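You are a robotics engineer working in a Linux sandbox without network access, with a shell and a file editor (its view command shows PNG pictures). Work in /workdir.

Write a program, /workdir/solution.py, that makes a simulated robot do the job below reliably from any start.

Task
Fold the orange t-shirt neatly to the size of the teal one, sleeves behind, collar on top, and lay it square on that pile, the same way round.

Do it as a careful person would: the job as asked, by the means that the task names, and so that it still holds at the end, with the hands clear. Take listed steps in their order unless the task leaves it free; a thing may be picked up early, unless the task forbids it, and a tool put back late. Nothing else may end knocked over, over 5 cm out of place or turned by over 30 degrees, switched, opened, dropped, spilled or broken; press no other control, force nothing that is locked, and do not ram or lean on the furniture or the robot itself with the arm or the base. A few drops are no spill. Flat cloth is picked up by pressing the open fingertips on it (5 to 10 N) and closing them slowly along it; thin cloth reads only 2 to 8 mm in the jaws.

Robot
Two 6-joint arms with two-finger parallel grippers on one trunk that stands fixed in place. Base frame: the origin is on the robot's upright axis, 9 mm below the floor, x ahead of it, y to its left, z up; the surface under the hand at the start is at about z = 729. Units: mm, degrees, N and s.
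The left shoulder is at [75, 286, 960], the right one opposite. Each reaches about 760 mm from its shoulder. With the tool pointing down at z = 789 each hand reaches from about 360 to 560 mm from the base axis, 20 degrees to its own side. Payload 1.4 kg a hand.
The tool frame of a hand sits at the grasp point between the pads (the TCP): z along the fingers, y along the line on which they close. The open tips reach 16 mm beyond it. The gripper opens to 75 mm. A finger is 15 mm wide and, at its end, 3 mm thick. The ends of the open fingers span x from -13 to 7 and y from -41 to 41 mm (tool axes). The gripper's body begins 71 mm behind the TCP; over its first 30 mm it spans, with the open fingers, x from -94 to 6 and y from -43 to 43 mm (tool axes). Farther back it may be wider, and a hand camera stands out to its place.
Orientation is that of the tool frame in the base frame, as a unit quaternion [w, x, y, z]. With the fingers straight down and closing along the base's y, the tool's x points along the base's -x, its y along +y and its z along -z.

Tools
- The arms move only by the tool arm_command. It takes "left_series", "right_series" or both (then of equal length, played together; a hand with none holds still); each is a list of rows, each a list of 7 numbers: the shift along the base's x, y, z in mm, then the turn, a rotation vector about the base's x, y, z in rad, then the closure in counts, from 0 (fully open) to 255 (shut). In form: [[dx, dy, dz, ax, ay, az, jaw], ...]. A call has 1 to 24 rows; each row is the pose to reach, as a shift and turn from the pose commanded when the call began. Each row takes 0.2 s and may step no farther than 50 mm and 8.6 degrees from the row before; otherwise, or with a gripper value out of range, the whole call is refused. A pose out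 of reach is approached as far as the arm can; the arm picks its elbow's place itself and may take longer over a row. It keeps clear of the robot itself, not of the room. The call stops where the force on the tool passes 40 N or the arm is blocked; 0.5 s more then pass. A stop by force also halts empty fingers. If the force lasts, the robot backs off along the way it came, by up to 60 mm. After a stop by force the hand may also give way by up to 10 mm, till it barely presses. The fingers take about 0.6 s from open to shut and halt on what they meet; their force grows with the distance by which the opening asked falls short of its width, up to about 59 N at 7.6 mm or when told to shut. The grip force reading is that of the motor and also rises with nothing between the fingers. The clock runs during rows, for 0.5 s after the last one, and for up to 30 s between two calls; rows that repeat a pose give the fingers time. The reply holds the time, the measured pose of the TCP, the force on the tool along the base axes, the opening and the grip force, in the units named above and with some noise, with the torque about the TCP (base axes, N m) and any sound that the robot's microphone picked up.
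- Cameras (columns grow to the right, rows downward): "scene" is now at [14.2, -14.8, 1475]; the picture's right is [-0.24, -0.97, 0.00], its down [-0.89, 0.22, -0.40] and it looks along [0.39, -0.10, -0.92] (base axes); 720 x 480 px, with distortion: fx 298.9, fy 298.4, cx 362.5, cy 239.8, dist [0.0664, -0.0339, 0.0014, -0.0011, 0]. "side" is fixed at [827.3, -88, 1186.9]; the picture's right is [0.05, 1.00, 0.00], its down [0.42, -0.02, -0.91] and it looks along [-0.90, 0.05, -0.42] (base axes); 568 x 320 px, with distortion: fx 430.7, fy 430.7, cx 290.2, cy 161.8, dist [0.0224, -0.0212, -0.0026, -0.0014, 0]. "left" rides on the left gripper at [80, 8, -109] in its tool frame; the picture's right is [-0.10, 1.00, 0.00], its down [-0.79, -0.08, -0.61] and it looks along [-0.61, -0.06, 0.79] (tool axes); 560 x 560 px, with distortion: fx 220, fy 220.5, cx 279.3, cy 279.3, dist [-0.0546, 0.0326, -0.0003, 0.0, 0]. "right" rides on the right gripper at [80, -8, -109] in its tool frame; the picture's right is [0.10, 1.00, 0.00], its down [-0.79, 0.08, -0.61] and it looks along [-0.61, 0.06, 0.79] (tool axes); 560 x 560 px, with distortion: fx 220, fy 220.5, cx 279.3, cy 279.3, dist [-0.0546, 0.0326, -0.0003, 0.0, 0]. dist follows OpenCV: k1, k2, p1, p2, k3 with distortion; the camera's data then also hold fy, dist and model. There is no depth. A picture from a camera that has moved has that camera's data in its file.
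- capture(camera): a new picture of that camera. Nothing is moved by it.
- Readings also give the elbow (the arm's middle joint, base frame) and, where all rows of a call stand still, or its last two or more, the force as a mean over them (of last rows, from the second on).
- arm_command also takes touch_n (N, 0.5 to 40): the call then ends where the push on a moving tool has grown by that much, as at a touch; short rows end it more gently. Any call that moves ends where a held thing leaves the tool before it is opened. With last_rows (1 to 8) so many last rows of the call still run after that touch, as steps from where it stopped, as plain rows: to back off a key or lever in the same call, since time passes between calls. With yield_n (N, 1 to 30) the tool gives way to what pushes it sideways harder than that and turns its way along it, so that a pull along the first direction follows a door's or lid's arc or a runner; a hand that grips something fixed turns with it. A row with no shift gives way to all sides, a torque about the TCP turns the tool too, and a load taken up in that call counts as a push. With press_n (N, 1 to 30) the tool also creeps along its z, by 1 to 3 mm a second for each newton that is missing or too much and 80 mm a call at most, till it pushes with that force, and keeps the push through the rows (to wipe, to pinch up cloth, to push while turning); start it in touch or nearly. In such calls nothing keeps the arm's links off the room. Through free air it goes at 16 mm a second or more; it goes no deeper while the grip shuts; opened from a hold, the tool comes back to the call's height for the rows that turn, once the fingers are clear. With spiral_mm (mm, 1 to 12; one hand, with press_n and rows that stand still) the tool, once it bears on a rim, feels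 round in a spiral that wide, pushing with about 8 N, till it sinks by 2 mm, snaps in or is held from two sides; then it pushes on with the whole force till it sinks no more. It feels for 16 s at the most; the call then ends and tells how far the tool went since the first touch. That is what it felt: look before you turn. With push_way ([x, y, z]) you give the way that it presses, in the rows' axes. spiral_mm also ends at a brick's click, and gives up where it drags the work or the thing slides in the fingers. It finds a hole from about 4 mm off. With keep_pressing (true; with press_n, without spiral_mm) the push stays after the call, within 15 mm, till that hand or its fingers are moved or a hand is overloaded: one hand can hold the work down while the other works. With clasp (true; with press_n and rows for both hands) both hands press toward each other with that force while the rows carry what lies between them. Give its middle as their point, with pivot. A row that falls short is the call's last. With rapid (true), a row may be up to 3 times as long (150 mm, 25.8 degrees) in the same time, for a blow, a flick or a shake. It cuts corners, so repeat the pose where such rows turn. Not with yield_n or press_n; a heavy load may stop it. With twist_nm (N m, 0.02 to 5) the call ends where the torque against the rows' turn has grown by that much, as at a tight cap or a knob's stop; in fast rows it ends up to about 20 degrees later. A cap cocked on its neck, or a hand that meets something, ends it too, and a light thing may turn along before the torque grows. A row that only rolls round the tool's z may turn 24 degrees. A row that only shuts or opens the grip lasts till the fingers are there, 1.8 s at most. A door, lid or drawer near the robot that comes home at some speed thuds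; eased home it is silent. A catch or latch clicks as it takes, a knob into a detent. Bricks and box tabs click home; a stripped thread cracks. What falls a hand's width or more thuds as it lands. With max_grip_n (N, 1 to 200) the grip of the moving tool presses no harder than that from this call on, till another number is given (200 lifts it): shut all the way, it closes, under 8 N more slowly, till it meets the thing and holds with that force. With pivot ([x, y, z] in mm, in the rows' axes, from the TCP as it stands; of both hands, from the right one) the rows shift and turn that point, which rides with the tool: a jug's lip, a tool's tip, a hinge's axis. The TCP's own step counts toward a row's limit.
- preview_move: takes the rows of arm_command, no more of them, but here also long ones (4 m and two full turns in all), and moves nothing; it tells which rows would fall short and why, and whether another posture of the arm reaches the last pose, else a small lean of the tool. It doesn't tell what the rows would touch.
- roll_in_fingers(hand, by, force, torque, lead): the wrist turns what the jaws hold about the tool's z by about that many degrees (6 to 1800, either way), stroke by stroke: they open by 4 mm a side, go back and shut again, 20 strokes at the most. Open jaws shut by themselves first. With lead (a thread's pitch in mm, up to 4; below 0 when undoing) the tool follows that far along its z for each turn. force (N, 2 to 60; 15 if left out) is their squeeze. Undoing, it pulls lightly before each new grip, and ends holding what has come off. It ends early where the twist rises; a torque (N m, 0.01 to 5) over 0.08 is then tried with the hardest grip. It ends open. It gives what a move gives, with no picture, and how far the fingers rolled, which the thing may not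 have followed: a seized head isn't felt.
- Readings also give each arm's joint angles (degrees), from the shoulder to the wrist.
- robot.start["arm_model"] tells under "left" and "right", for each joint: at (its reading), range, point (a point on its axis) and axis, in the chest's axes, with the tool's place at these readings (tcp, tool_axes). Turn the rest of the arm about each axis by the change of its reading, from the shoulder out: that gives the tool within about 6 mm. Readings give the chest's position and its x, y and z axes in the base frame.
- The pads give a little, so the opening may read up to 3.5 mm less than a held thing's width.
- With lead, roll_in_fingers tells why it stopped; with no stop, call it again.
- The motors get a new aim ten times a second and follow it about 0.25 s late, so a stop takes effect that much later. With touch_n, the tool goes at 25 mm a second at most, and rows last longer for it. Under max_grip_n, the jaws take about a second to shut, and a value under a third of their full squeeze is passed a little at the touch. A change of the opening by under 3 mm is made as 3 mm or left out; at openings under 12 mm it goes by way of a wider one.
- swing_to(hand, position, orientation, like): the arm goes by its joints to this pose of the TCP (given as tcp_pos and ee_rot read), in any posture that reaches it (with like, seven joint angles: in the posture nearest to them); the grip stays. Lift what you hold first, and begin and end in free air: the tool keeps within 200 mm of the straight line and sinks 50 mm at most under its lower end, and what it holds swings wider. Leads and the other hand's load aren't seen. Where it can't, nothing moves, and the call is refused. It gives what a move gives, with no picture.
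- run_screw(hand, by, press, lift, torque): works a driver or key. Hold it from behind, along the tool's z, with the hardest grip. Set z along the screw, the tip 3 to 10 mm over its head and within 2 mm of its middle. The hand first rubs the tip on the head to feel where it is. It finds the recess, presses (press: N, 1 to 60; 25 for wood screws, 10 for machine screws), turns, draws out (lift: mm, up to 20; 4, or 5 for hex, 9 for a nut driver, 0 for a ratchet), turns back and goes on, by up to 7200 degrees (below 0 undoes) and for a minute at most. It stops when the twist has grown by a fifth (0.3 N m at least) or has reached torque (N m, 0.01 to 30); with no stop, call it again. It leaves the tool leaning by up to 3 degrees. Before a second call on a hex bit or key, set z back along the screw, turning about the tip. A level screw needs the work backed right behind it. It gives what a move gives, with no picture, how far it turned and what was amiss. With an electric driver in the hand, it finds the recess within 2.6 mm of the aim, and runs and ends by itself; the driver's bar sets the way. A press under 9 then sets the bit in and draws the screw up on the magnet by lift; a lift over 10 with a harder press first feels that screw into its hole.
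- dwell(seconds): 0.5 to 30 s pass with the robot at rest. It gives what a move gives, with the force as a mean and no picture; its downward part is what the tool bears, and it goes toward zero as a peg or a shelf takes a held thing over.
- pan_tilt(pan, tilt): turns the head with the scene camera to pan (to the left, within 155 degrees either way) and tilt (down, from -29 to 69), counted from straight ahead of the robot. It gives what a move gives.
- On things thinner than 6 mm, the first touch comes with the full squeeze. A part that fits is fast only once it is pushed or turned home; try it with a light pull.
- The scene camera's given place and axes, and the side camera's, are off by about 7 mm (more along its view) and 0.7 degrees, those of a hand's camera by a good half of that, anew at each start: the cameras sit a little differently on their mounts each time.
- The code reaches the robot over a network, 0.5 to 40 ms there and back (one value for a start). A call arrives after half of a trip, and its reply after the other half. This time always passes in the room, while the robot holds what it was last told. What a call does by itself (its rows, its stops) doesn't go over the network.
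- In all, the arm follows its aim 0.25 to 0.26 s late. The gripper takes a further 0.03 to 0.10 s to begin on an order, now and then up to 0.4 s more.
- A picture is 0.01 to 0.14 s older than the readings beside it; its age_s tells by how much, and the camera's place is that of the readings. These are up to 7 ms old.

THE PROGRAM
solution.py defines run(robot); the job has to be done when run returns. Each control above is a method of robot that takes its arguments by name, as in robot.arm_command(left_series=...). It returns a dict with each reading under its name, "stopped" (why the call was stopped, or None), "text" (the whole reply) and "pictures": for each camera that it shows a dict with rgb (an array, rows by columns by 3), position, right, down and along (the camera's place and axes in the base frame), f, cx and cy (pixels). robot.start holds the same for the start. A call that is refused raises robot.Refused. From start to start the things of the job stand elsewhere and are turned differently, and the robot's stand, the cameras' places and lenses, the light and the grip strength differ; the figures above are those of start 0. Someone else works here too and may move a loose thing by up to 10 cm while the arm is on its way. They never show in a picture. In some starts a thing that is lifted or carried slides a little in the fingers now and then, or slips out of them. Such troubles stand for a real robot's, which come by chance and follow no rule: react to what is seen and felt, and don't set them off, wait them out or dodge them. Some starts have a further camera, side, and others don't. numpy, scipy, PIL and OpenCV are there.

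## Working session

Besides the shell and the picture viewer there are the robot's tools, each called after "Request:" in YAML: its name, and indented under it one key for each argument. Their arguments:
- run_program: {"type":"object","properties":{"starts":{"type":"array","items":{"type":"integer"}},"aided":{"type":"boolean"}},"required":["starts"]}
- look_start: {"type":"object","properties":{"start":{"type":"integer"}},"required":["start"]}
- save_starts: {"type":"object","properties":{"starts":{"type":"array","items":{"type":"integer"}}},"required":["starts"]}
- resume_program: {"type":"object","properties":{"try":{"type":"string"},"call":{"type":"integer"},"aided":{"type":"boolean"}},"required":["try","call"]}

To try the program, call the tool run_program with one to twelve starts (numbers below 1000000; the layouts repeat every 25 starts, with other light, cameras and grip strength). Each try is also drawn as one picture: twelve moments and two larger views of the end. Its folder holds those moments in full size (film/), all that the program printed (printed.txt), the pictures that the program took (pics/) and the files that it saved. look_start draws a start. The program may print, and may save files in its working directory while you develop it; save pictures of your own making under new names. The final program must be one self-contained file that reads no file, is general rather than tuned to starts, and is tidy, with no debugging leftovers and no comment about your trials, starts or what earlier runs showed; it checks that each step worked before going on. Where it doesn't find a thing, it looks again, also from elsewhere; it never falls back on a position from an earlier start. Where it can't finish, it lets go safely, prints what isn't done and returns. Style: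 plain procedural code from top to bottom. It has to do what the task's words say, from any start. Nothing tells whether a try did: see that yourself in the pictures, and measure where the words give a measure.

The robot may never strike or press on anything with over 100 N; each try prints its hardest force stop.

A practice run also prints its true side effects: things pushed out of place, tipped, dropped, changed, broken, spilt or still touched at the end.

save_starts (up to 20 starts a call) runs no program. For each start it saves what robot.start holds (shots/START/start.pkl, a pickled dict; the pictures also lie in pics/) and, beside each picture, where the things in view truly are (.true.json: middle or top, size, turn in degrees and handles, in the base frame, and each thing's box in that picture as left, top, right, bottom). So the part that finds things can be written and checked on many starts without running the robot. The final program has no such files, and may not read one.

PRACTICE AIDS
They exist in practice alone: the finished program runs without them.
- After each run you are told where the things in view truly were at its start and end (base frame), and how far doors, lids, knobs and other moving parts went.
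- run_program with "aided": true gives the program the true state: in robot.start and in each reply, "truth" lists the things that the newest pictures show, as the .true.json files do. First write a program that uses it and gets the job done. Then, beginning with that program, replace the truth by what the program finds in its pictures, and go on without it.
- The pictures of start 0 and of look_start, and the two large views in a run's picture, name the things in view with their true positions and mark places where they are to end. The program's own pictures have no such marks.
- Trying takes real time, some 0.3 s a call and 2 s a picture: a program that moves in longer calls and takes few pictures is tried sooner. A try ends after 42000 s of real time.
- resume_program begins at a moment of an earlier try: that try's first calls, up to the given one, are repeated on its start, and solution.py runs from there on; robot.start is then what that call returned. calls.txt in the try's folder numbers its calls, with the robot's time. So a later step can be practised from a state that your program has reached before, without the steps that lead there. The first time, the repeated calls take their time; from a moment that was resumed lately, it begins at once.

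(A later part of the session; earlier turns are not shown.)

```bash
cd /workdir/dev && cat d_steps.py
```

```text
# ---------------------------------------------------------------- getting to know the place

def search(job, find):
    """Looks for something, turning the head if it doesn't show straight ahead. Gives it and the picture."""
    for pan, tilt in [(0, 60), (-35, 60), (35, 60), (0, 45), (-70, 55), (70, 55)]:
        if job["head"] != (pan, tilt):
            job["reply"] = job["robot"].pan_tilt(pan=pan, tilt=tilt)
            job["head"] = (pan, tilt)
        picture = look(job)
        found = find(job, picture)
        if found is not None:
            break
    return found, picture


def see_pile(job):
    pile, picture = search(job, find_pile)
    if pile is None:
        raise LookupError("the pile of folded shirts was not found")
    return pile, picture


def see_shirt(job, height=6.0):
    """The outline of the shirt, taken to lie this high, and the picture. Also notes where the pile is now."""
    outline, picture = search(job, lambda job, picture: find_shirt(job, picture, height))
    if outline is None:
        raise LookupError("the orange t-shirt was not found")
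    if not shut_hands(job) and depth_in(outline, job["pile"][:2]) < -40:
        pile = find_pile(job, picture)
        if pile is not None:
            if np.linalg.norm(pile - job["pile"]) > 10:
                job["plans"] = None
            job["pile"] = pile
    return outline, picture


def feel_table(job, outline):
    """Finds the table's height by lowering a hand on a bare spot until it is held up."""
    spots = every(np.arange(320, 561, 20), np.arange(-500, 501, 20))
    room = np.minimum(free_room(job, spots), [-depth_in(outline, spot) for spot in spots])
    costs = np.array([abs(reach_of(hand, spots) - 440) + 5 * over(100, room) for hand in HANDS])
    which, k = np.unravel_index(costs.argmin(), costs.shape)
    hand, spot = HANDS[which], spots[k]
    rot = tool_rot(heading(spot - BASE[hand][:2]), 15)
    travel(job, {hand: stance_at(above(job, spot, 140), rot, 30)})
    play(job, {hand: [stance_at(above(job, spot, height), rot, 30) for height in (100, 65, 45, 36, 28, 20, 12)]})
    for start in range(4, -60, -16):
        play(job, {hand: [stance_at(above(job, spot, height), rot, 30) for height in (start, start - 8)]})
        reached = tip_of(measured(job, hand))[2]
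        if job["reply"]["stopped"] or reached > tip_of(job["aim"][hand])[2] + 12:
            job["table_z"] = reached - 5
            break
    let_go(job, [hand])


def calibrate_camera(job, outline):
    """Finds how the scene camera sits on its mount by showing it the fingertips over the table."""
    sightings = []
    for x, y, yaw in [(400, 580, 35), (340, 350, 10), (570, 290, 0), (490, 110, 0), (310, 130, 0)]:
        places = {hand: np.array([x, SIDE[hand] * y]) for hand in HANDS}
        rots = {hand: tool_rot(SIDE[hand] * yaw, np.interp(x, [400, 570], [0, 15])) for hand in HANDS}
        high = {hand: stance_at(above(job, places[hand], 145), rots[hand], 75) for hand in HANDS}
        travel(job, high)
        picture = look(job)
        sightings += [find_fingertip(picture, *measured(job, hand), -SIDE[hand]) for hand in HANDS]
        low = {hand: stance_at(above(job, places[hand], 70), rots[hand], 75)
               for hand in HANDS if depth_in(outline, places[hand]) < -70}
        if low:
            play(job, {hand: line(high[hand], low[hand], 3) for hand in low})
            picture = look(job)
            sightings += [find_fingertip(picture, *measured(job, hand), -SIDE[hand]) for hand in low]
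            travel(job, high)
    park(job)
    tips, pixels, scores = map(np.array, zip(*sightings))
    weights = np.clip(scores - 0.5, 0, 1)[:, None]

    def misses(fix):
        return np.r_[(weights * (project(corrected(picture, fix), tips) - pixels)).ravel(),
                     fix / [6, 6, 10, 0.6, 0.6, 0.6]]

    job["camera_fix"] = least_squares(misses, np.zeros(6), loss="soft_l1").x


def survey(job):
    """Finds the pile, the table and its height."""
    for calibrated in (False, True):
        job["pile"], picture = see_pile(job)
        job["table"], job["home"] = find_table(job, picture), job["pile"]
        if not calibrated:
            outline, _ = see_shirt(job)
            feel_table(job, outline)
            calibrate_camera(job, outline)


# ---------------------------------------------------------------- spreading the shirt out

def turned_grips(grips, hands, pose):
    """The grips' orientations, set upright, once they are side by side in the pose's frame, the first on the left."""
    first, second = (grips[hand][0] for hand in hands)
    turn = pose[2] + 90 - heading(first - second)
    return {hand: tool_rot(heading(rot[:, 1]) - 90 + turn) for hand, (_, rot) in grips.items()}


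def lift_taut(job, grips, height):
    """Lifts two grips over the table and draws them apart until the cloth is taut. Gives their span, or None."""
    left, right = (grips[hand][0] for hand in HANDS)
    span = np.linalg.norm(left - right) - 15
    poses = every(np.arange(400, 561, 20), np.arange(-120, 121, 20), np.arange(-20, 21, 5))
    edge = sum(over(60 + outside_box(placed([u, 0], poses), job["table"], TABLE_SIZE)) for u in (-220, 0, 220))
    pose = poses[np.argmin(edge + np.linalg.norm((poses - [460, 0, 0]) * [1, 1, 4], axis=-1) ** 2 / 150)]
    raised = {hand: [(above(job, place, rise), rot) for rise in (60, 160)] for hand, (place, rot) in grips.items()}
    rots = turned_grips(grips, HANDS, pose)
    for hand in HANDS:
        raised[hand].append((above(job, placed([SIDE[hand] * span / 2, 0], pose), height), rots[hand]))
    holding = carry(job, raised, [35, 55, 70])
    while holding and span < 600:
        reached = np.linalg.norm(tip_of(measured(job, "left")) - tip_of(measured(job, "right")))
        if span - reached > 22:
            return reached - 0.35 * (span - reached)
        span += 40
        rots = {hand: job["aim"][hand][1] for hand in HANDS}
        holding = follow(job, pose, {hand: [(SIDE[hand] * span / 2, 0, height)] for hand in HANDS}, rots, [40])
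    return None


def trail_out(job, hand):
    """Lifts the shirt by one hand and, keeping hold, lays it drawn out so that the other hand can reach its end."""
    route = [(0, 330, 560), (0, 400, 500), (0, 40, 70), (0, 0, 40)]
    cost = (route_cost({hand: route}) + 2 * ground_cost(job, every([-50, 50], [0, 150, 300, 450]))
            + route_cost({hand: 2 * route[-1:], OTHER[hand]: [(0, 320), (0, 450)]}))
    pose = LAY_POSES[cost.argmin()]
    tip, rot = tip_of(job["aim"][hand]), tool_rot(heading(pose[:2] - BASE[hand][:2]), 15)
    rise = (*local(tip[:2], pose), max(200, height_of(job, hand)))
    job["down"] = pose[2]
    if not follow(job, pose, {hand: [rise] + route}, {hand: rot}, [50, 70, 30, 55, 25]):
        let_go(job, [hand])


def set_down(job):
    """After a slip or a stop: lays down what is still held and parks the arms."""
    holding = [hand for hand in HANDS if holds(job, hand)][:1]
    idle = [hand for hand in HANDS if hand not in holding]
    if not holding:
        let_go(job, shut_hands(job) or HANDS)
        return
    let_go(job, idle)
    trail_out(job, holding[0])


def hanging_outline(job, span):
    """The outline of the hanging shirt: x down from the hands, y toward the left one."""
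    left, right = (tip_of(measured(job, hand)) for hand in HANDS)
    middle, (drop, across) = (left + right) / 2, np.moveaxis(GRID, -1, 0)
    view = resample(look(job), middle[:2] + across[..., None] * unit(left - right)[:2], middle[2] - drop)
    mask = is_orange(view) & (drop > 0) & (drop < 430) & (abs(across) < span / 2 + 50)
    outline = largest_outline(ndimage.binary_opening(mask, iterations=8), 15000)
    return every([0, 330], [-150, 150])[[0, 1, 3, 2]] if outline is None else outline


def corner_grips(job, outline):
    """Grips on two far-apart corners, by preference on such as hung low before; or None."""
    spots = [(corner + (bite(job) + 6) * inward, heading(inward)) for corner, inward in find_corners(outline)]
    spots = [spot for spot in spots if firm_ground(job, spot[0])]
    down = np.zeros(2) if job["down"] is None else way(job["down"])

    def length(pair):
        return np.linalg.norm(pair[0][0] - pair[1][0])

    pairs = list(itertools.combinations(spots, 2))
    pairs = [pair for pair in pairs if length(pair) > np.clip(0.75 * max(map(length, pairs)), 150, 250)]
    pairs.sort(key=lambda pair: length(pair) + max(place @ down for place, _ in pair), reverse=True)
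    return next(filter(None, (grips_for(job, pair, 0.3) for pair in pairs)), None)


def lower_grips(job, outline, kept):
    """Grips on what hung lowest before the shirt was laid down, or None; and whether they may be on the hem."""
    if job["down"] is None or job["misses"] > 3:
        return None, False
    corners = lower_corners(outline, job["down"])
    if len(corners) + len(kept) != 2:
        return None, False
    if kept:
        near = outline[np.linalg.norm(outline - corners, axis=-1) < 45]
        inwards, orders = heading(near.mean(0) - corners - 3 * way(job["down"])), [[OTHER[hand] for hand in kept]]
    else:
        inwards, orders = heading(corners[0] - corners[-1]) - np.array([135, 45]), itertools.permutations(HANDS)
    spots = list(zip(corners + (bite(job) + 8) * way(inwards), inwards))
    cost, grips = cheapest(choose_grips(job, dict(zip(hands, spots)), 0.3) for hands in orders)
    if cost > OUT_OF_REACH or not all(firm_ground(job, place) for place, _ in spots):
        return None, False
    return grips, not kept and max(bulge(outline, corners)) < 30


def due_to_let_go(job):
    """The hands that have kept their hold through the last two lays."""
    return [hand for hand in HANDS if job["keepers"][-2:] == [hand, hand]]


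def plan_open_lay(job, span, outline):
    """The pose and the routes by which the hanging shirt is laid flat with its lower corners within reach."""
    drop, choices = outline[:, 0].max(), []
    profile = [(drop + 45, drop + 70), (drop + 35, drop + 25), (60, 55), (30, 18), (0, 12)]
    footprint = np.r_[outline[::len(outline) // 20 + 1], every([60, 180], [-70, 70]), [(0, span / 2), (0, -span / 2)]]
    for hands in itertools.permutations(HANDS):
        to_frame = np.array([[0, 1], [SIDE[hands[0]], 0]])
        routes = side_by_side(hands, span, profile)
        corners = 1.05 * farthest(outline, [-40, 40]) @ to_frame
        cost = (route_cost(routes) + 8 * ground_cost(job, footprint @ to_frame)
                + 2 * route_cost({hands[int(u < 0)]: [(u, v)] for u, v in corners})
                + sum(3 * over(80, free_room(job, placed(corner, LAY_POSES))) for corner in corners))
        for hand in due_to_let_go(job):
            cost += 2 * route_cost({hand: [corners[corners[:, 1].argmax()]], OTHER[hand]: routes[OTHER[hand]][-1:]}, 120)
        choices.append((cost.min(), LAY_POSES[cost.argmin()], routes))
    return cheapest(choices)[1:]


def lay_open(job, grips, span):
    """Lays the hanging shirt flat. If only one corner hung low, the hand that is farther from it keeps its hold."""
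    pose, routes = plan_open_lay(job, span, hanging_outline(job, span))
    if not follow(job, pose, routes, turned_grips(grips, routes, pose), [60, 20, 50, 30, 20]):
        set_down(job)
        return
    corners, keeper = lower_corners(see_shirt(job)[0], pose[2]), None
    if len(corners) == 1:
        keeper = max(HANDS, key=lambda hand: np.linalg.norm(placed(routes[hand][-1], pose) - corners[0]))
        if keeper in due_to_let_go(job):
            keeper = OTHER[keeper]
    print("PLAN open", pose, corners.ravel(), keeper)
    job["keepers"].append(keeper)
    job["down"] = pose[2]
    let_go(job, [hand for hand in HANDS if hand != keeper])


def draw_nearer(job, outline):
    """Takes the outermost bit of the shirt that one hand can reach and trails it out between the arms."""
    middle = outline.mean(0)
    edges = sorted(outline[::8], key=lambda place: -np.linalg.norm(place - middle))
    for deeper, edge in itertools.product((6, 40), edges):
        inward = unit(middle - edge)
        place = edge + (bite(job) + deeper) * inward
        grips = firm_ground(job, place) and grips_for(job, [(place, heading(inward))], 0.3)
        if grips:
            if pinch(job, grips):
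                trail_out(job, *grips)
            return


def take_by_hem(job):
    """Lifts the shirt by its hem and gives the grips and their span; or spreads it out further and gives None."""
    outline, _ = see_shirt(job)
    print("STEP")
    kept = {hand: (tip_of(job["aim"][hand])[:2], job["aim"][hand][1]) for hand in shut_hands(job)}
    grips, by_hem = lower_grips(job, outline, kept)
    if kept and not grips:
        let_go(job, kept)
        return None
    grips = grips or corner_grips(job, outline)
    if not grips or (len(job["keepers"]) > 4 and not by_hem and not kept):
        job["keepers"] = []
        draw_nearer(job, outline)
    elif pinch(job, grips):
        grips.update(kept)
        job["down"] = None
        span = lift_taut(job, grips, 500 if by_hem else 480)
        if span is None:
            set_down(job)
        elif by_hem and 230 < span < 330:
            job["keepers"] = []
            return grips, min(span, 292)
        else:
            lay_open(job, grips, span)
    return None
```

```bash
cd /workdir/dev && cat e_fold.py
```

```text
# ---------------------------------------------------------------- folding the sides
# The shirt hangs by the corners of its hem and its top is laid down. One hand, the keeper, holds on to its corner;
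# the other takes the shoulder on that side. Laid face down by these two, that side falls over the back.
# A lay with the hands in the same order as before turns the shirt over; so it is laid until that brings the back up.
# In both lays the first of the hands is on the pose's left; side is 1 if that one is the keeper, else -1.

COLLAR_LAY = [(130, 490), (55, 420), (-50, 380), (-150, 330), (-240, 272), (-310, 220)]
SIDE_LAY = [(420, 405), (70, 50), (35, 18), (0, 12)]
SIDE_SPAN = 372.0  # from the hem's corner to the grip on the shoulder
SHOULDER_GRIP = 99.0  # from the middle line
KEEPER_REST = np.array([185.0, -300.0, 130.0])
FRONT, UNCLEAR, BACK = 1, 0, -1  # which face of the shirt is up


def arc(start, end, rise):
    """A route over which an edge is turned from one point (u, v) to another."""
    turns = np.linspace(0, np.pi, 7)[1:]
    return np.c_[start + np.outer(1 - np.cos(turns), np.subtract(end, start)) / 2, 14 + rise * over(np.sin(turns)) ** 1.6]


def turn_over(job, grips, pose, routes, onward):
    """Carries an edge over and lets go of it while moving onward, which uncurls it. False if it was lost before."""
    rots = {hand: rot for hand, (_, rot) in grips.items()}
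    done = follow(job, pose, routes, rots, [28] * len(routes["left"]))
    if done:
        set_gap(job, HANDS, 24)
        follow(job, pose, {hand: route[-1] + onward + np.outer([0, 40], UP) for hand, route in routes.items()}, rots, [15, 25])
    let_go(job, HANDS, 24)
    return done


def plan_lays(job):
    """For each order of the hands and each keeper: the cost and the best pose of the collar's lay, and of the side's."""
    if job["plans"]:
        return job["plans"]
    collar_lays, side_lays = {}, {}
    top = np.r_[every([-170, -60, 60, 170], [0, -120]), every([-120, 0, 120], [70, -200])]
    body = np.r_[every([-225, -120, -15, 90, 190], [5, 100, 190, 280]), [(-165, 350), (-90, 320)]]
    askew_to_camera = over(abs((LAY_POSES[:, :2] * way(LAY_POSES[:, 2] + 90)).sum(-1)), 40)
    top_cost = 4 * ground_cost(job, top) + 1.5 * askew_to_camera
    for side in (1, -1):
        body_cost = 6 * ground_cost(job, body * [side, 1]) + 2 * over(
            50, outside_box(placed((-side * 150, 410), LAY_POSES), job["pile"], PILE_SIZE))
        for hands in itertools.permutations(HANDS):
            keeper, other = hands[::side]
            cost = (top_cost + 0.7 * route_cost(side_by_side(hands, SHIRT_WIDTH, COLLAR_LAY))
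                    + 2 * route_cost({keeper: [KEEPER_REST * [side, 1, 1]], other: [(side * SHOULDER_GRIP, -50)]}))
            collar_lays[hands, keeper] = cost.min(), LAY_POSES[cost.argmin()]
            cost = (body_cost + route_cost(side_by_side(hands, SIDE_SPAN, SIDE_LAY[::3]))
                    + 2 * route_cost({keeper: [(side * 160, 270)], other: [(-side * 155, 330)]}))
            side_lays[hands, keeper] = cost.min(), LAY_POSES[cost.argmin()]
    job["plans"] = collar_lays, side_lays
    return job["plans"]


def choose_side_lay(job, hands, keeper, face):
    """After this lay of the collar: the cost, the hands' order and the pose of the side's lay, and the face then up.

    The cloth lies smoothest after a second lay, with fresh grips, away from the robot.
    """
    choices = []
    for order, next_face, penalty in ((hands, -face, 130), (hands[::-1], face, 80)):
        cost, pose = plan_lays(job)[1][order, keeper]
        choices.append((cost + penalty * (next_face == BACK) + 60 * (order == HANDS), order, pose, next_face))
    return cheapest(choices)


def choose_collar_lay(job, wished):
    """The cost, the hands' order (as wished, if that goes well), the keeper and the pose of the collar's lay."""
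    return cheapest((cost + 2 * over(cost, 250) + choose_side_lay(job, hands, keeper, FRONT)[0] + 150 * (hands != wished),
                     hands, keeper, pose) for (hands, keeper), (cost, pose) in plan_lays(job)[0].items())


def lay_collar(job, grips, span):
    """Lays the shirt's top down. Gives the hands' order, the keeper, the pose and the face that is up; or None."""
    wished = tuple(grips)
    for attempt in range(2):
        _, hands, keeper, pose = choose_collar_lay(job, wished)
        upright = turned_grips(grips, hands, pose)
        splayed = {hand: turned(at(way(pose[2]), 0), tilt) @ upright[hand] for hand, tilt in zip(hands, (-25, 25))}
        if not (follow(job, pose, side_by_side(hands, span, COLLAR_LAY[:1]), upright, [45])
                and follow(job, pose, side_by_side(hands, span, COLLAR_LAY[1:]), splayed, [35, 40, 40, 40, 35])):
            set_down(job)
            return None
        outline, picture = see_shirt(job)
        neck, width, misfit = find_neck(outline, pose)
        mark = collar_mark(picture, neck, job["table_z"] + 6)
        print("PLAN collar %.0f w%.0f m%.2f" % (misfit, width, mark), np.r_[placed([0, -100], neck), neck[2]], local(neck[:2], pose), pose, keeper)
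        if misfit < 60 and 72 < width < 116 and not 0.4 < mark < 0.5:
            return hands, keeper, pose, FRONT if mark > 0.45 else BACK
        if attempt > 0 and misfit < 105:
            return hands, keeper, pose, UNCLEAR
        carry(job, {hand: [(above(job, tip_of(job["aim"][hand]), 490), upright[hand])] for hand in HANDS}, [55])
        wished = hands[::-1] if mark < 0.4 else hands
    lay_open(job, grips, span)
    return None


def shoulder_spot(job, outline, neck, side):
    """The place on the shoulder where its side is to fold, and the heading to close along."""
    u = side * SHOULDER_GRIP
    return placed([u, np.clip(edge_along(outline, neck, u, True), -55, -10) - bite(job) - 4], neck), neck[2] + 90


def take_shoulder(job, hand, side, pose):
    """Pinches the shoulder of the top that was laid at this pose. Gives the grip, or None."""
    for _ in range(4):
        outline, _ = see_shirt(job)
        neck, width, cost = find_neck(outline, pose)
        print("PLAN neck %.0f w%.0f" % (cost, width), np.r_[placed([0, -100], neck), neck[2]], local(neck[:2], pose))
        cost, grips = choose_grips(job, {hand: shoulder_spot(job, outline, neck, side)}, 2.0)
        if cost < OUT_OF_REACH and pinch(job, grips, 42):
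            return grips[hand]
    return None


def lay_side(job, grips, hands, side, pose):
    """Lifts the shirt by hem corner and shoulder, lays it flat and turns that corner in. False if a hand lost it."""
    apart = over(SIDE_SPAN - 20, np.linalg.norm(grips["left"][0] - grips["right"][0])) / 2
    raised = {hand: [(above(job, place + [0, SIDE[hand] * min(apart, out)], max(height, height_of(job, hand))), rot)
                     for out, height in ((0, 60), (30, 190), (50, 330))] for hand, (place, rot) in grips.items()}
    rots, corner = turned_grips(grips, hands, pose), np.array([side * SIDE_SPAN / 2, 0])
    done = (carry(job, raised, [35, 55, 55])
            and follow(job, pose, side_by_side(hands, SIDE_SPAN, SIDE_LAY[:1]), rots, [45])
            and follow(job, pose, side_by_side(hands, SIDE_SPAN, SIDE_LAY[1:]), rots, [65, 30, 20])
            and follow(job, pose, {hands[::side][0]: arc(corner, corner + [-side * 2, 98], 48)}, rots, [25] * 6))
    if done:
        let_go(job, HANDS, 34)
    else:
        set_down(job)
    return done


def measure_half_folded(outline, side, pose):
    """Of the shirt as the side's lay leaves it: the neck's pose, or None; how far from the middle line the fold runs."""
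    expected = np.r_[placed([-side * 230, 90], pose), pose[2] - side * 95]
    neck, _, misfit = find_neck(outline, expected, NECK_MARKS[side * NECK_MARKS[:, 0] > -70])
    corner = outline[np.argmax(local(outline, neck) @ [side, -1])]
    neck[2] = heading(neck[:2] - corner + side * SHIRT_WIDTH / 2 * way(neck[2] + 90))
    fold = -(side * sides_at(outline, neck, [-70, -130, -190, -370])).min(1)
    print("PLAN S1 %.0f" % misfit, np.r_[placed([side * 60, -210], neck), neck[2]], fold, local(corner, neck))
    return (neck if misfit < 90 and local(corner, neck)[1] < 45 - SHIRT_LENGTH else None), fold


def take_open_side(job, hands, side, pose):
    """Pinches the hem's corner and the shoulder on the side that lies open. Gives the grips, or None."""
    keeper, other = hands[::side]
    for _ in range(3):
        outline, _ = see_shirt(job)
        neck, _ = measure_half_folded(outline, side, pose)
        if neck is None:
            break
        inward = neck[2] - side * 45
        corner = farthest(outline, inward + 180) + (bite(job) + 8) * way(inward)
        cost, grips = choose_grips(job, {keeper: (corner, inward), other: shoulder_spot(job, outline, neck, side)}, 1.0)
        if cost < OUT_OF_REACH and pinch(job, grips, 42):
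            return grips
    return None


def fold_first_side(job, grips, hands, keeper, pose, face):
    """Lays the shirt face down with one side over its back. Gives the hands' order, the side and the pose; or None."""
    side = 1 if hands[0] == keeper else -1
    rest, rots = KEEPER_REST * [side, 1, 1], turned_grips(grips, hands, pose)
    let_go(job, [OTHER[keeper]])
    shoulder = follow(job, pose, {keeper: [rest]}, rots, [40]) and take_shoulder(job, OTHER[keeper], side, pose)
    if not shoulder:
        set_down(job)
        return None
    grips = {keeper: (placed(rest, pose), rots[keeper]), OTHER[keeper]: shoulder}
    _, order, pose, face = choose_side_lay(job, hands, keeper, face)
    hands, side, flap_on_top = order, 1 if order[0] == keeper else -1, order == hands
    for lays in range(1, 6):
        if not grips or not lay_side(job, grips, hands, side, pose):
            break
        outline, picture = see_shirt(job)
        neck, fold = measure_half_folded(outline, side, pose)
        if neck is not None:
            print("PLAN face", face, collar_mark(picture, neck, job["table_z"] + 6))
            if collar_mark(picture, neck, job["table_z"] + 6) > (0.6 if face == BACK else 0.45):
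                face = FRONT
            elif face == BACK and flap_on_top and (79 if lays < 3 else 74) < fold[:3].mean() < 106:
                return hands, side, pose
        face, flap_on_top = BACK if face == FRONT else FRONT, True
        grips = lays < 5 and take_open_side(job, hands, side, pose)
        job["down"] = None if grips else pose[2]
    return None


def fold_second_side(job, hands, side, pose):
    """Turns the other sleeve and side over the back. Gives the heading of the collar, or None."""
    keeper, other = hands[::side]
    for _ in range(3):
        outline, _ = see_shirt(job)
        neck, first_fold = measure_half_folded(outline, side, pose)
        if neck is None:
            break
        points = local(outline, neck) * [side, 1]
        tip, corner = (points[np.argmax(points @ outward)] for outward in ([1, 0.45], [1, -1]))
        starts = {other: tip - bite(job) * np.array([1.4, 0.8]), keeper: corner - bite(job) * np.array([1.4, -1.0])}
        folds = {other: np.clip(195 - first_fold[:3].mean(), 92, 116), keeper: np.clip(189 - first_fold[3], 94, 114)}
        cost, grips = choose_grips(job, {hand: (placed(start * [side, 1], neck), neck[2] + 90)
                                         for hand, start in starts.items()}, 0.3)
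        if cost < OUT_OF_REACH and pinch(job, grips, 42):
            routes = {hand: arc((u, v), (2 * folds[hand] - u, v), 0.85 * (u - folds[hand])) * [side, 1, 1]
                      for hand, (u, v) in starts.items()}
            return neck[2] if turn_over(job, grips, neck, routes, [-side * 45, 0, 8]) else None
    return None


# ---------------------------------------------------------------- folding in half

HALF_SPAN = 120.0
HALF_LINE = -234.0  # the grips on the shoulders are mirrored in this line
HALF_FOLD = np.array([(0.04, 52), (0.16, 112), (0.34, 147), (0.56, 140), (0.79, 91), (0.95, 43), (1, 30)])  # share, height
STRIP_MARKS = [(0, -85), (0, -335)]  # where the strip is pressed to slide it
STRIP_MIDDLE, FOLDED_MIDDLE = (0, -210), (0, -345)


def measure_strip(outline, collar):
    """The pose of the strip's collar end, in line with the middles of both its ends; None if it is no neat strip."""
    lengthwise = heading(np.linalg.eigh(np.cov(outline.T))[1][:, 1])
    pose = np.r_[outline.mean(0), collar + wrap(2 * (lengthwise - collar)) / 2]
    levels = np.array([-395.0, -370, -345, -110, -85, -60])
    for _ in range(3):
        pose[:2] = placed([0, local(outline, pose)[:, 1].max()], pose)
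        slope, offset = np.polyfit(levels, sides_at(outline, pose, levels).mean(1), 1)
        pose = np.r_[placed([offset, 0], pose), pose[2] + np.degrees(np.arctan(slope))]
    width, length = np.ptp(local(outline, pose), axis=0)
    print("PLAN strip %.0f %.0f" % (width, length), np.r_[placed([0, -210], pose), pose[2]], np.ptp(sides_at(outline, pose, np.arange(-60, -401, -40)), axis=1))
    waist = np.ptp(sides_at(outline, pose, [-140, -200, -260]), axis=1).mean()
    return pose if waist > 158 and width < 210 and abs(length - SHIRT_LENGTH) < 35 else None


def between(start, goal, share, pivot=(0.0, 0.0)):
    """The pose part of the way to the goal, if the point pivot of the frame goes straight."""
    angle = start[..., 2] + share * wrap(goal[..., 2] - start[..., 2])
    middle = (1 - share) * placed(pivot, start) + share * placed(pivot, goal)
    origin = placed(np.negative(pivot), np.concatenate([middle, angle[..., None]], -1))
    return np.concatenate([origin, angle[..., None]], -1)


def pressing_rots(job, hand, mark, poses):
    """The cost and the orientations in which a hand stays on a point of the cloth as this passes through poses."""
    places = placed(mark, poses)
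    turns = np.round((poses[:, 2] - poses[0, 2]) / 5).astype(int)
    order = np.array([np.roll(np.arange(len(GRIP_ROTS)).reshape(-1, 72), -turn, 1) for turn in turns])
    costs = np.array([pressing_cost(job, hand, place)[picks] for place, picks in zip(places, order)])
    total = costs.min(1).mean(0) + 0.1 * abs(wrap(2 * (GRIP_YAWS[:72] - poses[0, 2])))
    yaw = total.argmin()
    return total[yaw], [GRIP_ROTS[picks[cost[:, yaw].argmin(), yaw]] for picks, cost in zip(order, costs)]


def slide(job, marks, poses, height=8, push=0.3):
    """Presses open fingertips on points of a folded shirt and slides it, as it lies, through the poses."""
    waypoints = {}
    for hand, mark in marks.items():
        places, rots = placed(mark, poses), pressing_rots(job, hand, mark, poses)[1]
        ground = ground_at(job, places[0])
        waypoints[hand] = ([(above(job, places[0], ground + height + 32), rots[0])]
                           + [(above(job, place, ground + height) - push * give_of(hand, place), rot)
                              for place, rot in zip(places, rots)]
                           + [(above(job, places[-1], ground + rise), rots[-1]) for rise in (6, 40, 130)])
    grips = {hand: (points[0][0][:2], points[0][1]) for hand, points in waypoints.items()}
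    if hover(job, grips, 75) and carry(job, waypoints, [40, 10] + [15] * (len(poses) - 1) + [1 + 3 * push, 18, 50]):
        park(job)
    else:
        let_go(job, marks, 75)


def plan_half_fold(job, strip):
    """The best pose of the strip for carrying its collar away from the robot, and where the hands press to slide it."""
    marks = dict(zip(HANDS, sorted(STRIP_MARKS, key=lambda mark: -heading(placed(mark, strip)))))
    footprint = every([-95, 0, 95], np.linspace(0, -440, 5))
    berth, _, side = plan_draw(job)
    cost = (route_cost(side_by_side(HANDS[::-1], HALF_SPAN, [(-38, 0), (-425, 30), (-470, 30)]), 116)
            + 0.5 * route_cost({hand: [(*mark, 0)] for hand, mark in marks.items()}, 140)
            + 0.5 * abs(wrap(LAY_POSES[:, 2] - 180)) + 10 * over(abs(wrap(LAY_POSES[:, 2] - strip[2])), 125)
            + 0.15 * np.linalg.norm(placed(FOLDED_MIDDLE, LAY_POSES) - placed(BESIDE_PILE * [side, 1], berth), axis=-1)
            + sum(8 * over(15, free_room(job, placed((u, 0), LAY_POSES))) for u in (-70, 70)))
    for share, weight in ((0.25, 2), (0.5, 2), (0.75, 2), (1, 6)):
        cost += weight * ground_cost(job, footprint, between(strip, LAY_POSES, share, STRIP_MIDDLE))
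    return LAY_POSES[cost.argmin()], marks


def fold_in_half(job, collar):
    """Slides the strip to where both hands have room and folds it in half. Gives the collar's new heading, or None."""
    for attempt in range(6):
        outline, _ = see_shirt(job, 12)
        strip = measure_strip(outline, collar)
        if strip is None:
            break
        starts = {hand: (u, np.clip(edge_along(outline, strip, u, True), -25, -10) - bite(job) - 3)
                  for hand, u in zip(HANDS, (-HALF_SPAN / 2, HALF_SPAN / 2))}
        cost, grips = choose_grips(job, {hand: (placed(start, strip), strip[2]) for hand, start in starts.items()}, 1.0)
        outer_finger_lower = turned(at(way(strip[2] + 90), 0), 5)
        if attempt == 0 or cost > OUT_OF_REACH:
            goal, marks = plan_half_fold(job, strip)
            poses = np.array([between(strip, goal, share, STRIP_MIDDLE) for share in np.linspace(0, 1, 8)])
            slide(job, marks, poses)
            collar = poses[4, 2]
        elif pinch(job, {hand: (place, outer_finger_lower @ rot) for hand, (place, rot) in grips.items()}, 44):
            routes = {hand: np.array([(u, v + 2 * share * (HALF_LINE - v), height) for share, height in HALF_FOLD])
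                      for hand, (u, v) in starts.items()}
            return strip[2] + 180 if turn_over(job, grips, strip, routes, [0, -48, -6]) else None
    return None
```

```bash
cd /workdir/dev && cat f_run.py
```

```text
# ---------------------------------------------------------------- moving the pile
# Where it is in the way or hard to get at, the pile is slid aside for a while. job["home"] is where it belongs.

SLIDE_LAG, TURN_LAG = 10.0, 5.0  # by which a thing that is slid trails the hand's command
PILE_MARKS = every([-40, -20, 0, 20, 40], [-65, -45, -25, 0, 30, 50, 70])  # where the pile may be pressed to slide it


def pose_miss(pose, goal):
    return np.r_[local(pose[:2], goal), wrap(pose[2] - goal[2])]


def shifted(pose, point):
    return np.r_[placed(point, pose), pose[2]]


def slide_poses(start, goal, count):
    """Poses from the start to a little beyond the goal."""
    shift, turn = goal[:2] - start[:2], wrap(goal[2] - start[2])
    beyond = goal + at(unit(shift) * min(SLIDE_LAG, np.linalg.norm(shift)), np.clip(turn, -TURN_LAG, TURN_LAG))
    return np.array([between(start, beyond, share) for share in np.linspace(0, 1, count)])


def overhang_of(job, pose):
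    """How far a folded shirt at this pose comes into the last centimetre of the table, or beyond it."""
    return over(outside_box(placed(FOLDED_SHAPE, pose), job["table"], TABLE_SIZE).max() + 10)


def off_track(job, places, goal):
    """How far places are from the ground that the pile crosses on its way to this pose."""
    return np.min([outside_box(places, pose, PILE_SIZE) for pose in slide_poses(job["pile"], goal, 7)], 0)


def plan_pile_slide(job, goal):
    """The cost of sliding the uncovered pile to a pose, the hand with the point that it presses, and the poses on the way.

    Fingers that lean far, to reach far, lose their hold on it.
    """
    poses, course, choices = slide_poses(job["pile"], goal, 7), unit(local(goal[:2], job["pile"])), []
    for hand, mark in itertools.product(HANDS, PILE_MARKS):
        cost = max(pressing_cost(job, hand, place).min() + 1.5 * over(reach_of(hand, place), 590)
                   for place in placed(mark, poses[::6]))
        choices.append((cost + np.linalg.norm(mark - 30 * course) / 2 + abs(mark @ way(heading(course) + 90)), {hand: mark}, poses))
    return cheapest(choices)


def slide_pile(job, goal, tolerance):
    for _ in range(4):
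        if np.all(abs(pose_miss(job["pile"], goal)) < tolerance):
            return
        cost, marks, poses = plan_pile_slide(job, goal)
        if cost > 2 * OUT_OF_REACH:
            return
        print("PLAN pile", job["pile"], goal, int(cost), marks)
        slide(job, marks, poses, -14, 0.8)
        job["pile"], job["plans"] = goal, None
        job["pile"] = see_pile(job)[0]


def make_room(job):
    """Slides the pile away from where both hands work, if it leaves them too little room."""
    crowding = choose_collar_lay(job, HANDS)[0]
    if crowding < 345:
        return
    if shut_hands(job):
        let_go(job, shut_hands(job))
    outline, _ = see_shirt(job)
    work = choose_collar_lay(dict(job, pile=np.zeros(3), plans=None), HANDS)[3]
    choices = [(crowding, job["pile"])]
    for hand in HANDS:
        goals = []
        for spot in every(np.arange(260, 686, 25), SIDE[hand] * np.arange(100, 651, 25)):
            goal, reach = at(spot, job["pile"][2]), reach_of(hand, spot)
            brush = over(-off_track(job, outline[::4], goal).min())
            if 280 < reach < 615 and overhang_of(job, goal) == 0 and brush < 50:
                goals.append((100 + np.linalg.norm(spot - job["home"][:2]) / 2 + over(reach, 570) + 3 * brush, goal))
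        for distance in (310, 350, 400, 460) if goals else ():
            effort, goal = min(goals, key=lambda entry: entry[0] + 4 * over(distance, abs(entry[1][1] - work[1])))
            choices.append((choose_collar_lay(dict(job, pile=goal, plans=None), HANDS)[0] + effort, goal))
    slide_pile(job, cheapest(choices)[1], (35, 35, 30))


def resting_pose(job):
    """Where the pile is left: at home, but a little farther out if the shirt on it would brush the shelf."""
    corners = placed(every([-1, 1], [-1, 1]) * PILE_SIZE / 2, job["home"])
    return job["home"] + [np.clip(SHELF_HALF[0] - corners[:, 0].min(), 0, 30), 0, 0]


def plan_push(job, pile):
    """The cost, the hand, its places and its orientation for pushing the pile from this pose to where it is left.

    The open fingers push one edge with their flat side, or lean until their sloping side stands upright.
    """
    goal, choices = resting_pose(job), []
    need = local(goal[:2], pile)
    run = abs(need).max()
    normal, turn = np.sign(need) * (abs(need) == run), np.clip(wrap(goal[2] - pile[2]), -0.12 * run, 0.12 * run)
    depth = abs(normal) @ PILE_SIZE / 2
    edge = np.clip(depth * (normal - need / run) + 2 * turn * normal[::-1] * [-1, 1], -45, 45) - (depth + 4) * normal
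    start, end = placed(edge, pile), placed(edge, np.r_[goal[:2], pile[2] + turn])
    inward = pile[2] + heading(normal[::-1])
    off_course = abs(wrap(GRIP_YAWS - inward - turn))
    awry = 6 * np.minimum(off_course + abs(GRIP_LEANS - 45), 180 - off_course + abs(GRIP_LEANS + 5))
    for hand, short in itertools.product(HANDS, (0, 10, 20, 30)):
        places = np.r_[[start - 30 * way(inward)], np.linspace(start, end - min(short, run / 2) * way(inward), 4)]
        cost = awry + np.max([strain(dict(job, pile=goal), hand, above(job, place, 14), GRIP_ROTS) for place in places], 0) / 2
        choices.append((cost.min() + 3 * short, hand, places, GRIP_ROTS[cost.argmin()]))
    return cheapest(choices)


def push_home(job):
    """Pushes the pile, with the shirt on it, back to where it belongs."""
    for _ in range(4):
        if at_home(job, 38):
            return
        cost, hand, places, rot = plan_push(job, job["pile"])
        print("PLAN push", job["pile"], pose_miss(job["pile"], job["home"]), int(cost), hand)
        if cost > 2 * OUT_OF_REACH:
            return
        clear = places[-1] + places[0] - places[1]
        route = [(places[0], 55)] + [(place, 15) for place in (*places, clear)] + [(clear, 55)]
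        if hover(job, {hand: (places[0], rot)}, 75):
            done = carry(job, {hand: [(above(job, *point), rot) for point in route]}, [40, 12, 10, 10, 10, 10, 15, 25])
            job["pile"] = job["pile"] + at((places[-1] if done else tip_of(job["aim"][hand])[:2]) - places[1], 0)
        let_go(job, [hand], 75)
        job["pile"] = find_covered_pile(job, look(job))


def at_home(job, tolerance=48):
    miss = pose_miss(job["pile"], job["home"])
    return np.linalg.norm(miss[:2]) < tolerance and abs(miss[2]) < 28


# ---------------------------------------------------------------- stacking
# The folded shirt keeps its shape when it is drawn by one side, near the fold, along the line from its middle.

FOLDED_SIZE = np.array([187.0, 217.0])
BESIDE_PILE = np.array([224.0, 156.0])  # where it starts, on the pile's left (side 1) or, mirrored, on its right
DRAW_GRIP = np.array([-75.0, -50.0])
DRAW_ROUTE = [(0.03, 50), (0.14, 92), (0.3, 112), (0.45, 124), (0.58, 130), (0.7, 130), (0.82, 120), (0.91, 100),
              (1, 66)]  # share of the way, height
STRETCH = np.array([14.0, 12.0])  # how far the cloth spreads out beyond the pinch once it is let go
TUG_ROUTE = [(0.15, 80), (0.7, 86), (1, 66)]
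ON_PILE = PILE_HEIGHT + 10
FOLDED_MARK = (0, -25)  # where the folded shirt is pressed to slide it
PATS = np.r_[every([-45, -15, 15, 45], [-74]), every([45, 15, -15, -45], [-92])]


def measure_folded(job, collar, height):
    """The pose and size of the folded shirt whose collar points about this way, and how far anything sticks out."""
    outline, picture = see_shirt(job, height)
    edge = outline[~behind_shelf(picture, outline, job["table_z"] + height)][::3]
    shape = (FOLDED_SHAPE - FOLDED_SHAPE.min(0)) / np.ptp(FOLDED_SHAPE, axis=0) - 0.5
    doubt = 12 if 3 * len(edge) > 0.9 * len(outline) else 1.5

    def misses(guess):
        return np.r_[distance_to(local(edge, guess), shape * guess[3:]), 20 * over(abs(guess[2] - collar), 35),
                     (guess[3:] - FOLDED_SIZE) / doubt]

    fits = [least_squares(misses, np.r_[outline.mean(0), collar + turn, FOLDED_SIZE], loss="soft_l1", f_scale=3, max_nfev=40)
            for turn in (-25, 0, 25)]
    best = min(fits, key=lambda fit: fit.cost).x
    return best[:3], best[3:], outside_box(outline, best, best[3:]).max()


def measure_on_pile(job):
    """The same for the shirt that lies on the pile. Also notes where the pile is now."""
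    job["pile"] = find_covered_pile(job, look(job))
    folded, size, jut = measure_folded(job, job["pile"][2], ON_PILE)
    print("PLAN top %.0f %.0f %.0f" % (*size, jut), job["pile"], pose_miss(folded, job["pile"]))
    return folded, size, jut


def slide_folded(job, start, goal):
    """Slides the folded shirt round the pile toward the goal, as far as one hand can. Gives its heading."""
    poses = slide_poses(start, goal, 13)
    first, last = local(poses[[0, -1], :2], job["pile"])
    radii = np.linspace(np.linalg.norm(first), np.linalg.norm(last), len(poses))
    points = radii[:, None] * way(heading(first) + np.linspace(0, wrap(heading(last) - heading(first)), len(poses)))
    outward = points - np.clip(points, -PILE_SIZE / 2, PILE_SIZE / 2)
    points += over(125, np.linalg.norm(outward, axis=-1, keepdims=True)) * unit(outward)
    limit = np.divide(TABLE_SIZE, 2) - 110
    poses[1:, :2] = placed(np.clip(local(placed(points[1:], job["pile"]), job["table"]), -limit, limit), job["table"])
    _, hand, count = cheapest((pressing_rots(job, hand, FOLDED_MARK, poses[:count])[0] - 12 * count, hand, count)
                              for hand in HANDS for count in (13, 9, 5))
    slide(job, {hand: FOLDED_MARK}, poses[:count])
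    return poses[count - 1, 2]


def waiting_pose(job, start, berth):
    """The pose nearest to this one at which the folded shirt is out of the pile's way to its berth."""
    spots = every(np.arange(260, 701, 20), np.arange(-600, 601, 20))
    room = np.minimum(off_track(job, spots, berth) - 20, free_room(job, spots))
    cost = (np.linalg.norm(spots - start[:2], axis=-1) + 20 * over(150, room)
            + np.min([reach_cost(hand, spots) for hand in HANDS], 0))
    return at(spots[cost.argmin()], start[2])


def draw_grip(job, hand, point, folded):
    """The cost and the orientation of a pinch at this point of the folded shirt's side, the outer finger lower."""
    side, start, end = -np.sign(point[0]), placed(point, folded), placed(point, job["pile"])
    cost = 3 * pressing_cost(job, hand, start) + abs(wrap(2 * (GRIP_YAWS - folded[2] + side * 15))) / 2
    for share, height in DRAW_ROUTE[-3::2]:
        cost += strain(job, hand, above(job, start + share * (end - start), height), GRIP_ROTS) / 2
    return (cost.min() + 3 * over(260, end[0]),
            turned(at(way(folded[2] - side * 15), 0), side * 10) @ GRIP_ROTS[cost.argmin()])


def plan_draw(job):
    """Where the pile best stands for the folded shirt to be drawn onto it, and by which hand and from which side."""
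    home, choices = resting_pose(job), []
    roomy_side = np.sign(local(job["table"][:2], home)[0])
    for shift in range(-200, 241, 40):
        berth = shifted(home, (0, shift))
        effort = shift and 40 + max(0.2 * shift, -0.5 * shift) + plan_push(job, berth)[0] + 8 * overhang_of(job, berth)
        for hand, side in itertools.product(HANDS, (1, -1)):
            start = shifted(berth, BESIDE_PILE * [side, 1])
            cost = (draw_grip(dict(job, pile=berth), hand, DRAW_GRIP * [side, 1], start)[0] + 8 * overhang_of(job, start)
                    + min(pressing_cost(job, slider, placed(FOLDED_MARK, start)).min() for slider in HANDS) / 2
                    + over(reach_of(hand, berth[:2]), 560))
            choices.append((cost + effort + 300 * (side != roomy_side), berth, hand, side))
    return cheapest(choices)[1:]


def draw_route(job, hand, point, folded, rot, profile):
    """The route, in the pile's frame, by which the shirt, pinched at this point in this orientation, lands square.

    Fingers that lean toward the collar or close askew make the shirt swing round; the route bows out to undo that.
    """
    side, start = -np.sign(point[0]), local(placed(point, folded), job["pile"])
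    lean, twist = rot[:2, 2] @ way(folded[2]), side * wrap(2 * (heading(rot[:, 1]) - 90 - folded[2])) / 2
    veer = wrap(heading(BESIDE_PILE) - heading((start - point) * [side, 1] - STRETCH))
    swing = np.clip(11 * lean + 0.3 * (twist + 14) + 0.8 * veer, -6, 10)
    spread = STRETCH + lean * np.array([-23, 19]) + swing * np.array([1, -2])
    if profile is TUG_ROUTE:
        swing, spread = 0, STRETCH / 2
    course = point + spread * [side, 1] - start
    bow = 0.018 * swing * side * np.array([course[1], -course[0]])
    print("PLAN bow %.1f" % swing, bow, spread)
    points = [start + share * course + np.sin(np.pi * share) * bow for share, _ in profile]
    return np.array([(*step, height + sag_of(hand, placed(step, job["pile"]))) for step, (_, height) in zip(points, profile)])


def draw_onto_pile(job, folded, size, hand, side, profile):
    """Pinches the shirt's side through all layers and draws it square onto the pile. False if the pinch missed."""
    pile, point, misses = job["pile"], (DRAW_GRIP - (size - FOLDED_SIZE) / 2) * [side, 1], job["misses"]
    rot = draw_grip(job, hand, point, folded)[1]
    if not pinch(job, {hand: (placed(point, folded), rot)}, 60 if misses else 56):
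        return False
    if not holds(job, hand, 5.5) and misses < 2:
        job["misses"] = misses + 1
        let_go(job, [hand], 56)
        return False
    route = draw_route(job, hand, point, folded, rot, profile)
    rots = {hand: turned(UP, wrap(pile[2] - folded[2]) / 2 - 3 * side) @ rot}
    if follow(job, pile, {hand: route}, rots, [9] * len(route)):
        end = route[-1, :2]
        short = end - local(tip_of(measured(job, hand))[:2], pile)
        follow(job, pile, {hand: [(*(end + short * over(1 - 6 / np.linalg.norm(short))), ON_PILE)]}, rots, [9])
    let_go(job, [hand], 50)
    return True


def pat_down(job):
    """Presses the fold flat with the open fingertips, where a hand can get at it."""
    pile = job["pile"]
    askew = abs(wrap(2 * (GRIP_YAWS - pile[2]))) / 2
    choices = []
    for hand in HANDS:
        places = [place for place in placed(PATS, pile) if (pressing_cost(job, hand, place) + askew).min() < 60 and place[0] > 215]
        cost = sum(pressing_cost(job, hand, place) - 200 for place in places) + 4 * askew
        choices.append((cost.min(), hand, places, GRIP_ROTS[cost.argmin()]))
    _, hand, places, rot = cheapest(choices)
    if places:
        if hover(job, {hand: (places[0], rot)}, 75):
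            carry(job, {hand: [(above(job, place, height), rot) for place in places for height in (100, 60, 40, 40, 100)]},
                  [40, 20, 8, 8, 25] * len(places))
        let_go(job, [hand], 75)


def square_up(job, hand, side):
    """Draws the shirt on if it fell short on the pile, and pats it down."""
    for _ in range(2):
        folded, size, _ = measure_on_pile(job)
        short = local(folded[:2], job["pile"]) @ unit(BESIDE_PILE * [side, 1])
        if short < 14 or outside_box(placed(DRAW_GRIP * [side, 1], folded), job["pile"], PILE_SIZE) > -15:
            break
        draw_onto_pile(job, folded, size, hand, side, TUG_ROUTE)
    pat_down(job)


def lay_on_pile(job, collar):
    """Brings the folded shirt beside the pile and from there on top of it. False if it isn't neat enough for that."""
    berth, hand, side = plan_draw(job)
    berthed = False
    for attempt in range(10):
        folded, size, jut = measure_folded(job, collar, 12)
        if np.any(abs(size - PILE_SIZE) > [24, 30]) or jut > 20:
            print("PLAN packet %.0f %.0f %.0f" % (*size, jut), folded)
            break
        if not berthed and off_track(job, placed(FOLDED_SHAPE, folded), berth).min() > 10:
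            slide_pile(job, berth, (20, 20, 10))
            berthed = True
        start = shifted(job["pile"] if berthed else berth, BESIDE_PILE * [side, 1])
        print("PLAN packet %.0f %.0f %.0f" % (*size, jut), folded, pose_miss(folded, start), hand, side)
        if not berthed:
            collar = slide_folded(job, folded, waiting_pose(job, start, berth))
        elif np.any(abs(pose_miss(folded, start)) / [25, 25, 6] > max(1, attempt / 3)):
            collar = slide_folded(job, folded, start)
        elif draw_onto_pile(job, folded, size, hand, side, DRAW_ROUTE):
            square_up(job, hand, side)
            return True
    return False


def lies_neatly(job, slack=0.0):
    """Whether the shirt lies square on the pile, the size of the others, with nothing sticking out."""
    folded, size, jut = measure_on_pile(job)
    miss, excess = abs(pose_miss(folded, job["pile"])), size - PILE_SIZE
    faults = [*abs(excess), *(miss[:2] + abs(excess) / 2), *(miss[:2] + excess / 2), miss[2], jut]
    return np.all(faults < np.array([20, 20, 22, 22, 18, 18, 7, 15]) + slack)


def take_off_pile(job):
    """Puts the shirt, which lies badly on the pile, back on the table."""
    for _ in range(4):
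        if not shut_hands(job):
            draw_nearer(job, see_shirt(job, ON_PILE)[0])


# ---------------------------------------------------------------- the job

LAST_RETRY = 100.0  # seconds after which the shirt is no longer taken off the pile to be folded anew
PATIENCE = 400.0  # seconds after which no new attempt is begun


def fold_and_stack(job):
    """One attempt, from the shirt as it lies. Gives what is still not done, or None."""
    hold = take_by_hem(job)
    collar_lay = hold and lay_collar(job, *hold)
    side_lay = collar_lay and fold_first_side(job, hold[0], *collar_lay)
    if not side_lay:
        return "the t-shirt is not folded"
    collar = fold_second_side(job, *side_lay)
    if collar is None:
        return "the t-shirt's sides are not folded"
    collar = fold_in_half(job, collar)
    if collar is None:
        return "the t-shirt is not folded in half"
    if not lay_on_pile(job, collar):
        make_room(job)
        return "the t-shirt is not on the pile"
    neat, may_retry = lies_neatly(job), job["reply"]["clock"] < LAST_RETRY
    if neat or not may_retry:
        push_home(job)
    if neat and lies_neatly(job, slack=4):
        return None
    job["given_up"] = not may_retry
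    if may_retry:
        take_off_pile(job)
        make_room(job)
    return "the t-shirt does not lie neatly on the pile"


def run(robot):
    job = {"robot": robot, "reply": robot.start, "adrift": set(), "camera_fix": np.zeros(6), "head": None,
           "table_z": 729.0, "pile": None, "down": None, "keepers": [], "plans": None, "misses": 0, "given_up": False}
    job["aim"] = {hand: (*measured(job, hand), 75) for hand in HANDS}
    try:
        park(job)
        survey(job)
        make_room(job)
        undone = fold_and_stack(job)
        while undone and not job["given_up"] and job["reply"]["clock"] < PATIENCE:
            undone = fold_and_stack(job)
        if shut_hands(job):
            let_go(job, shut_hands(job))
        if undone and not at_home(job) and off_track(job, see_shirt(job)[0], job["home"]).min() > 20:
            slide_pile(job, job["home"], (20, 20, 10))
        if not at_home(job):
            print("Not done: the pile is not back in its place.")
    except (LookupError, robot.Refused) as trouble:
        undone = f"the t-shirt is not on the pile ({trouble})"
        if shut_hands(job):
            set_down(job)
            let_go(job, HANDS)
    print(f"Not done: {undone}." if undone else "The t-shirt lies folded on the pile.")
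```

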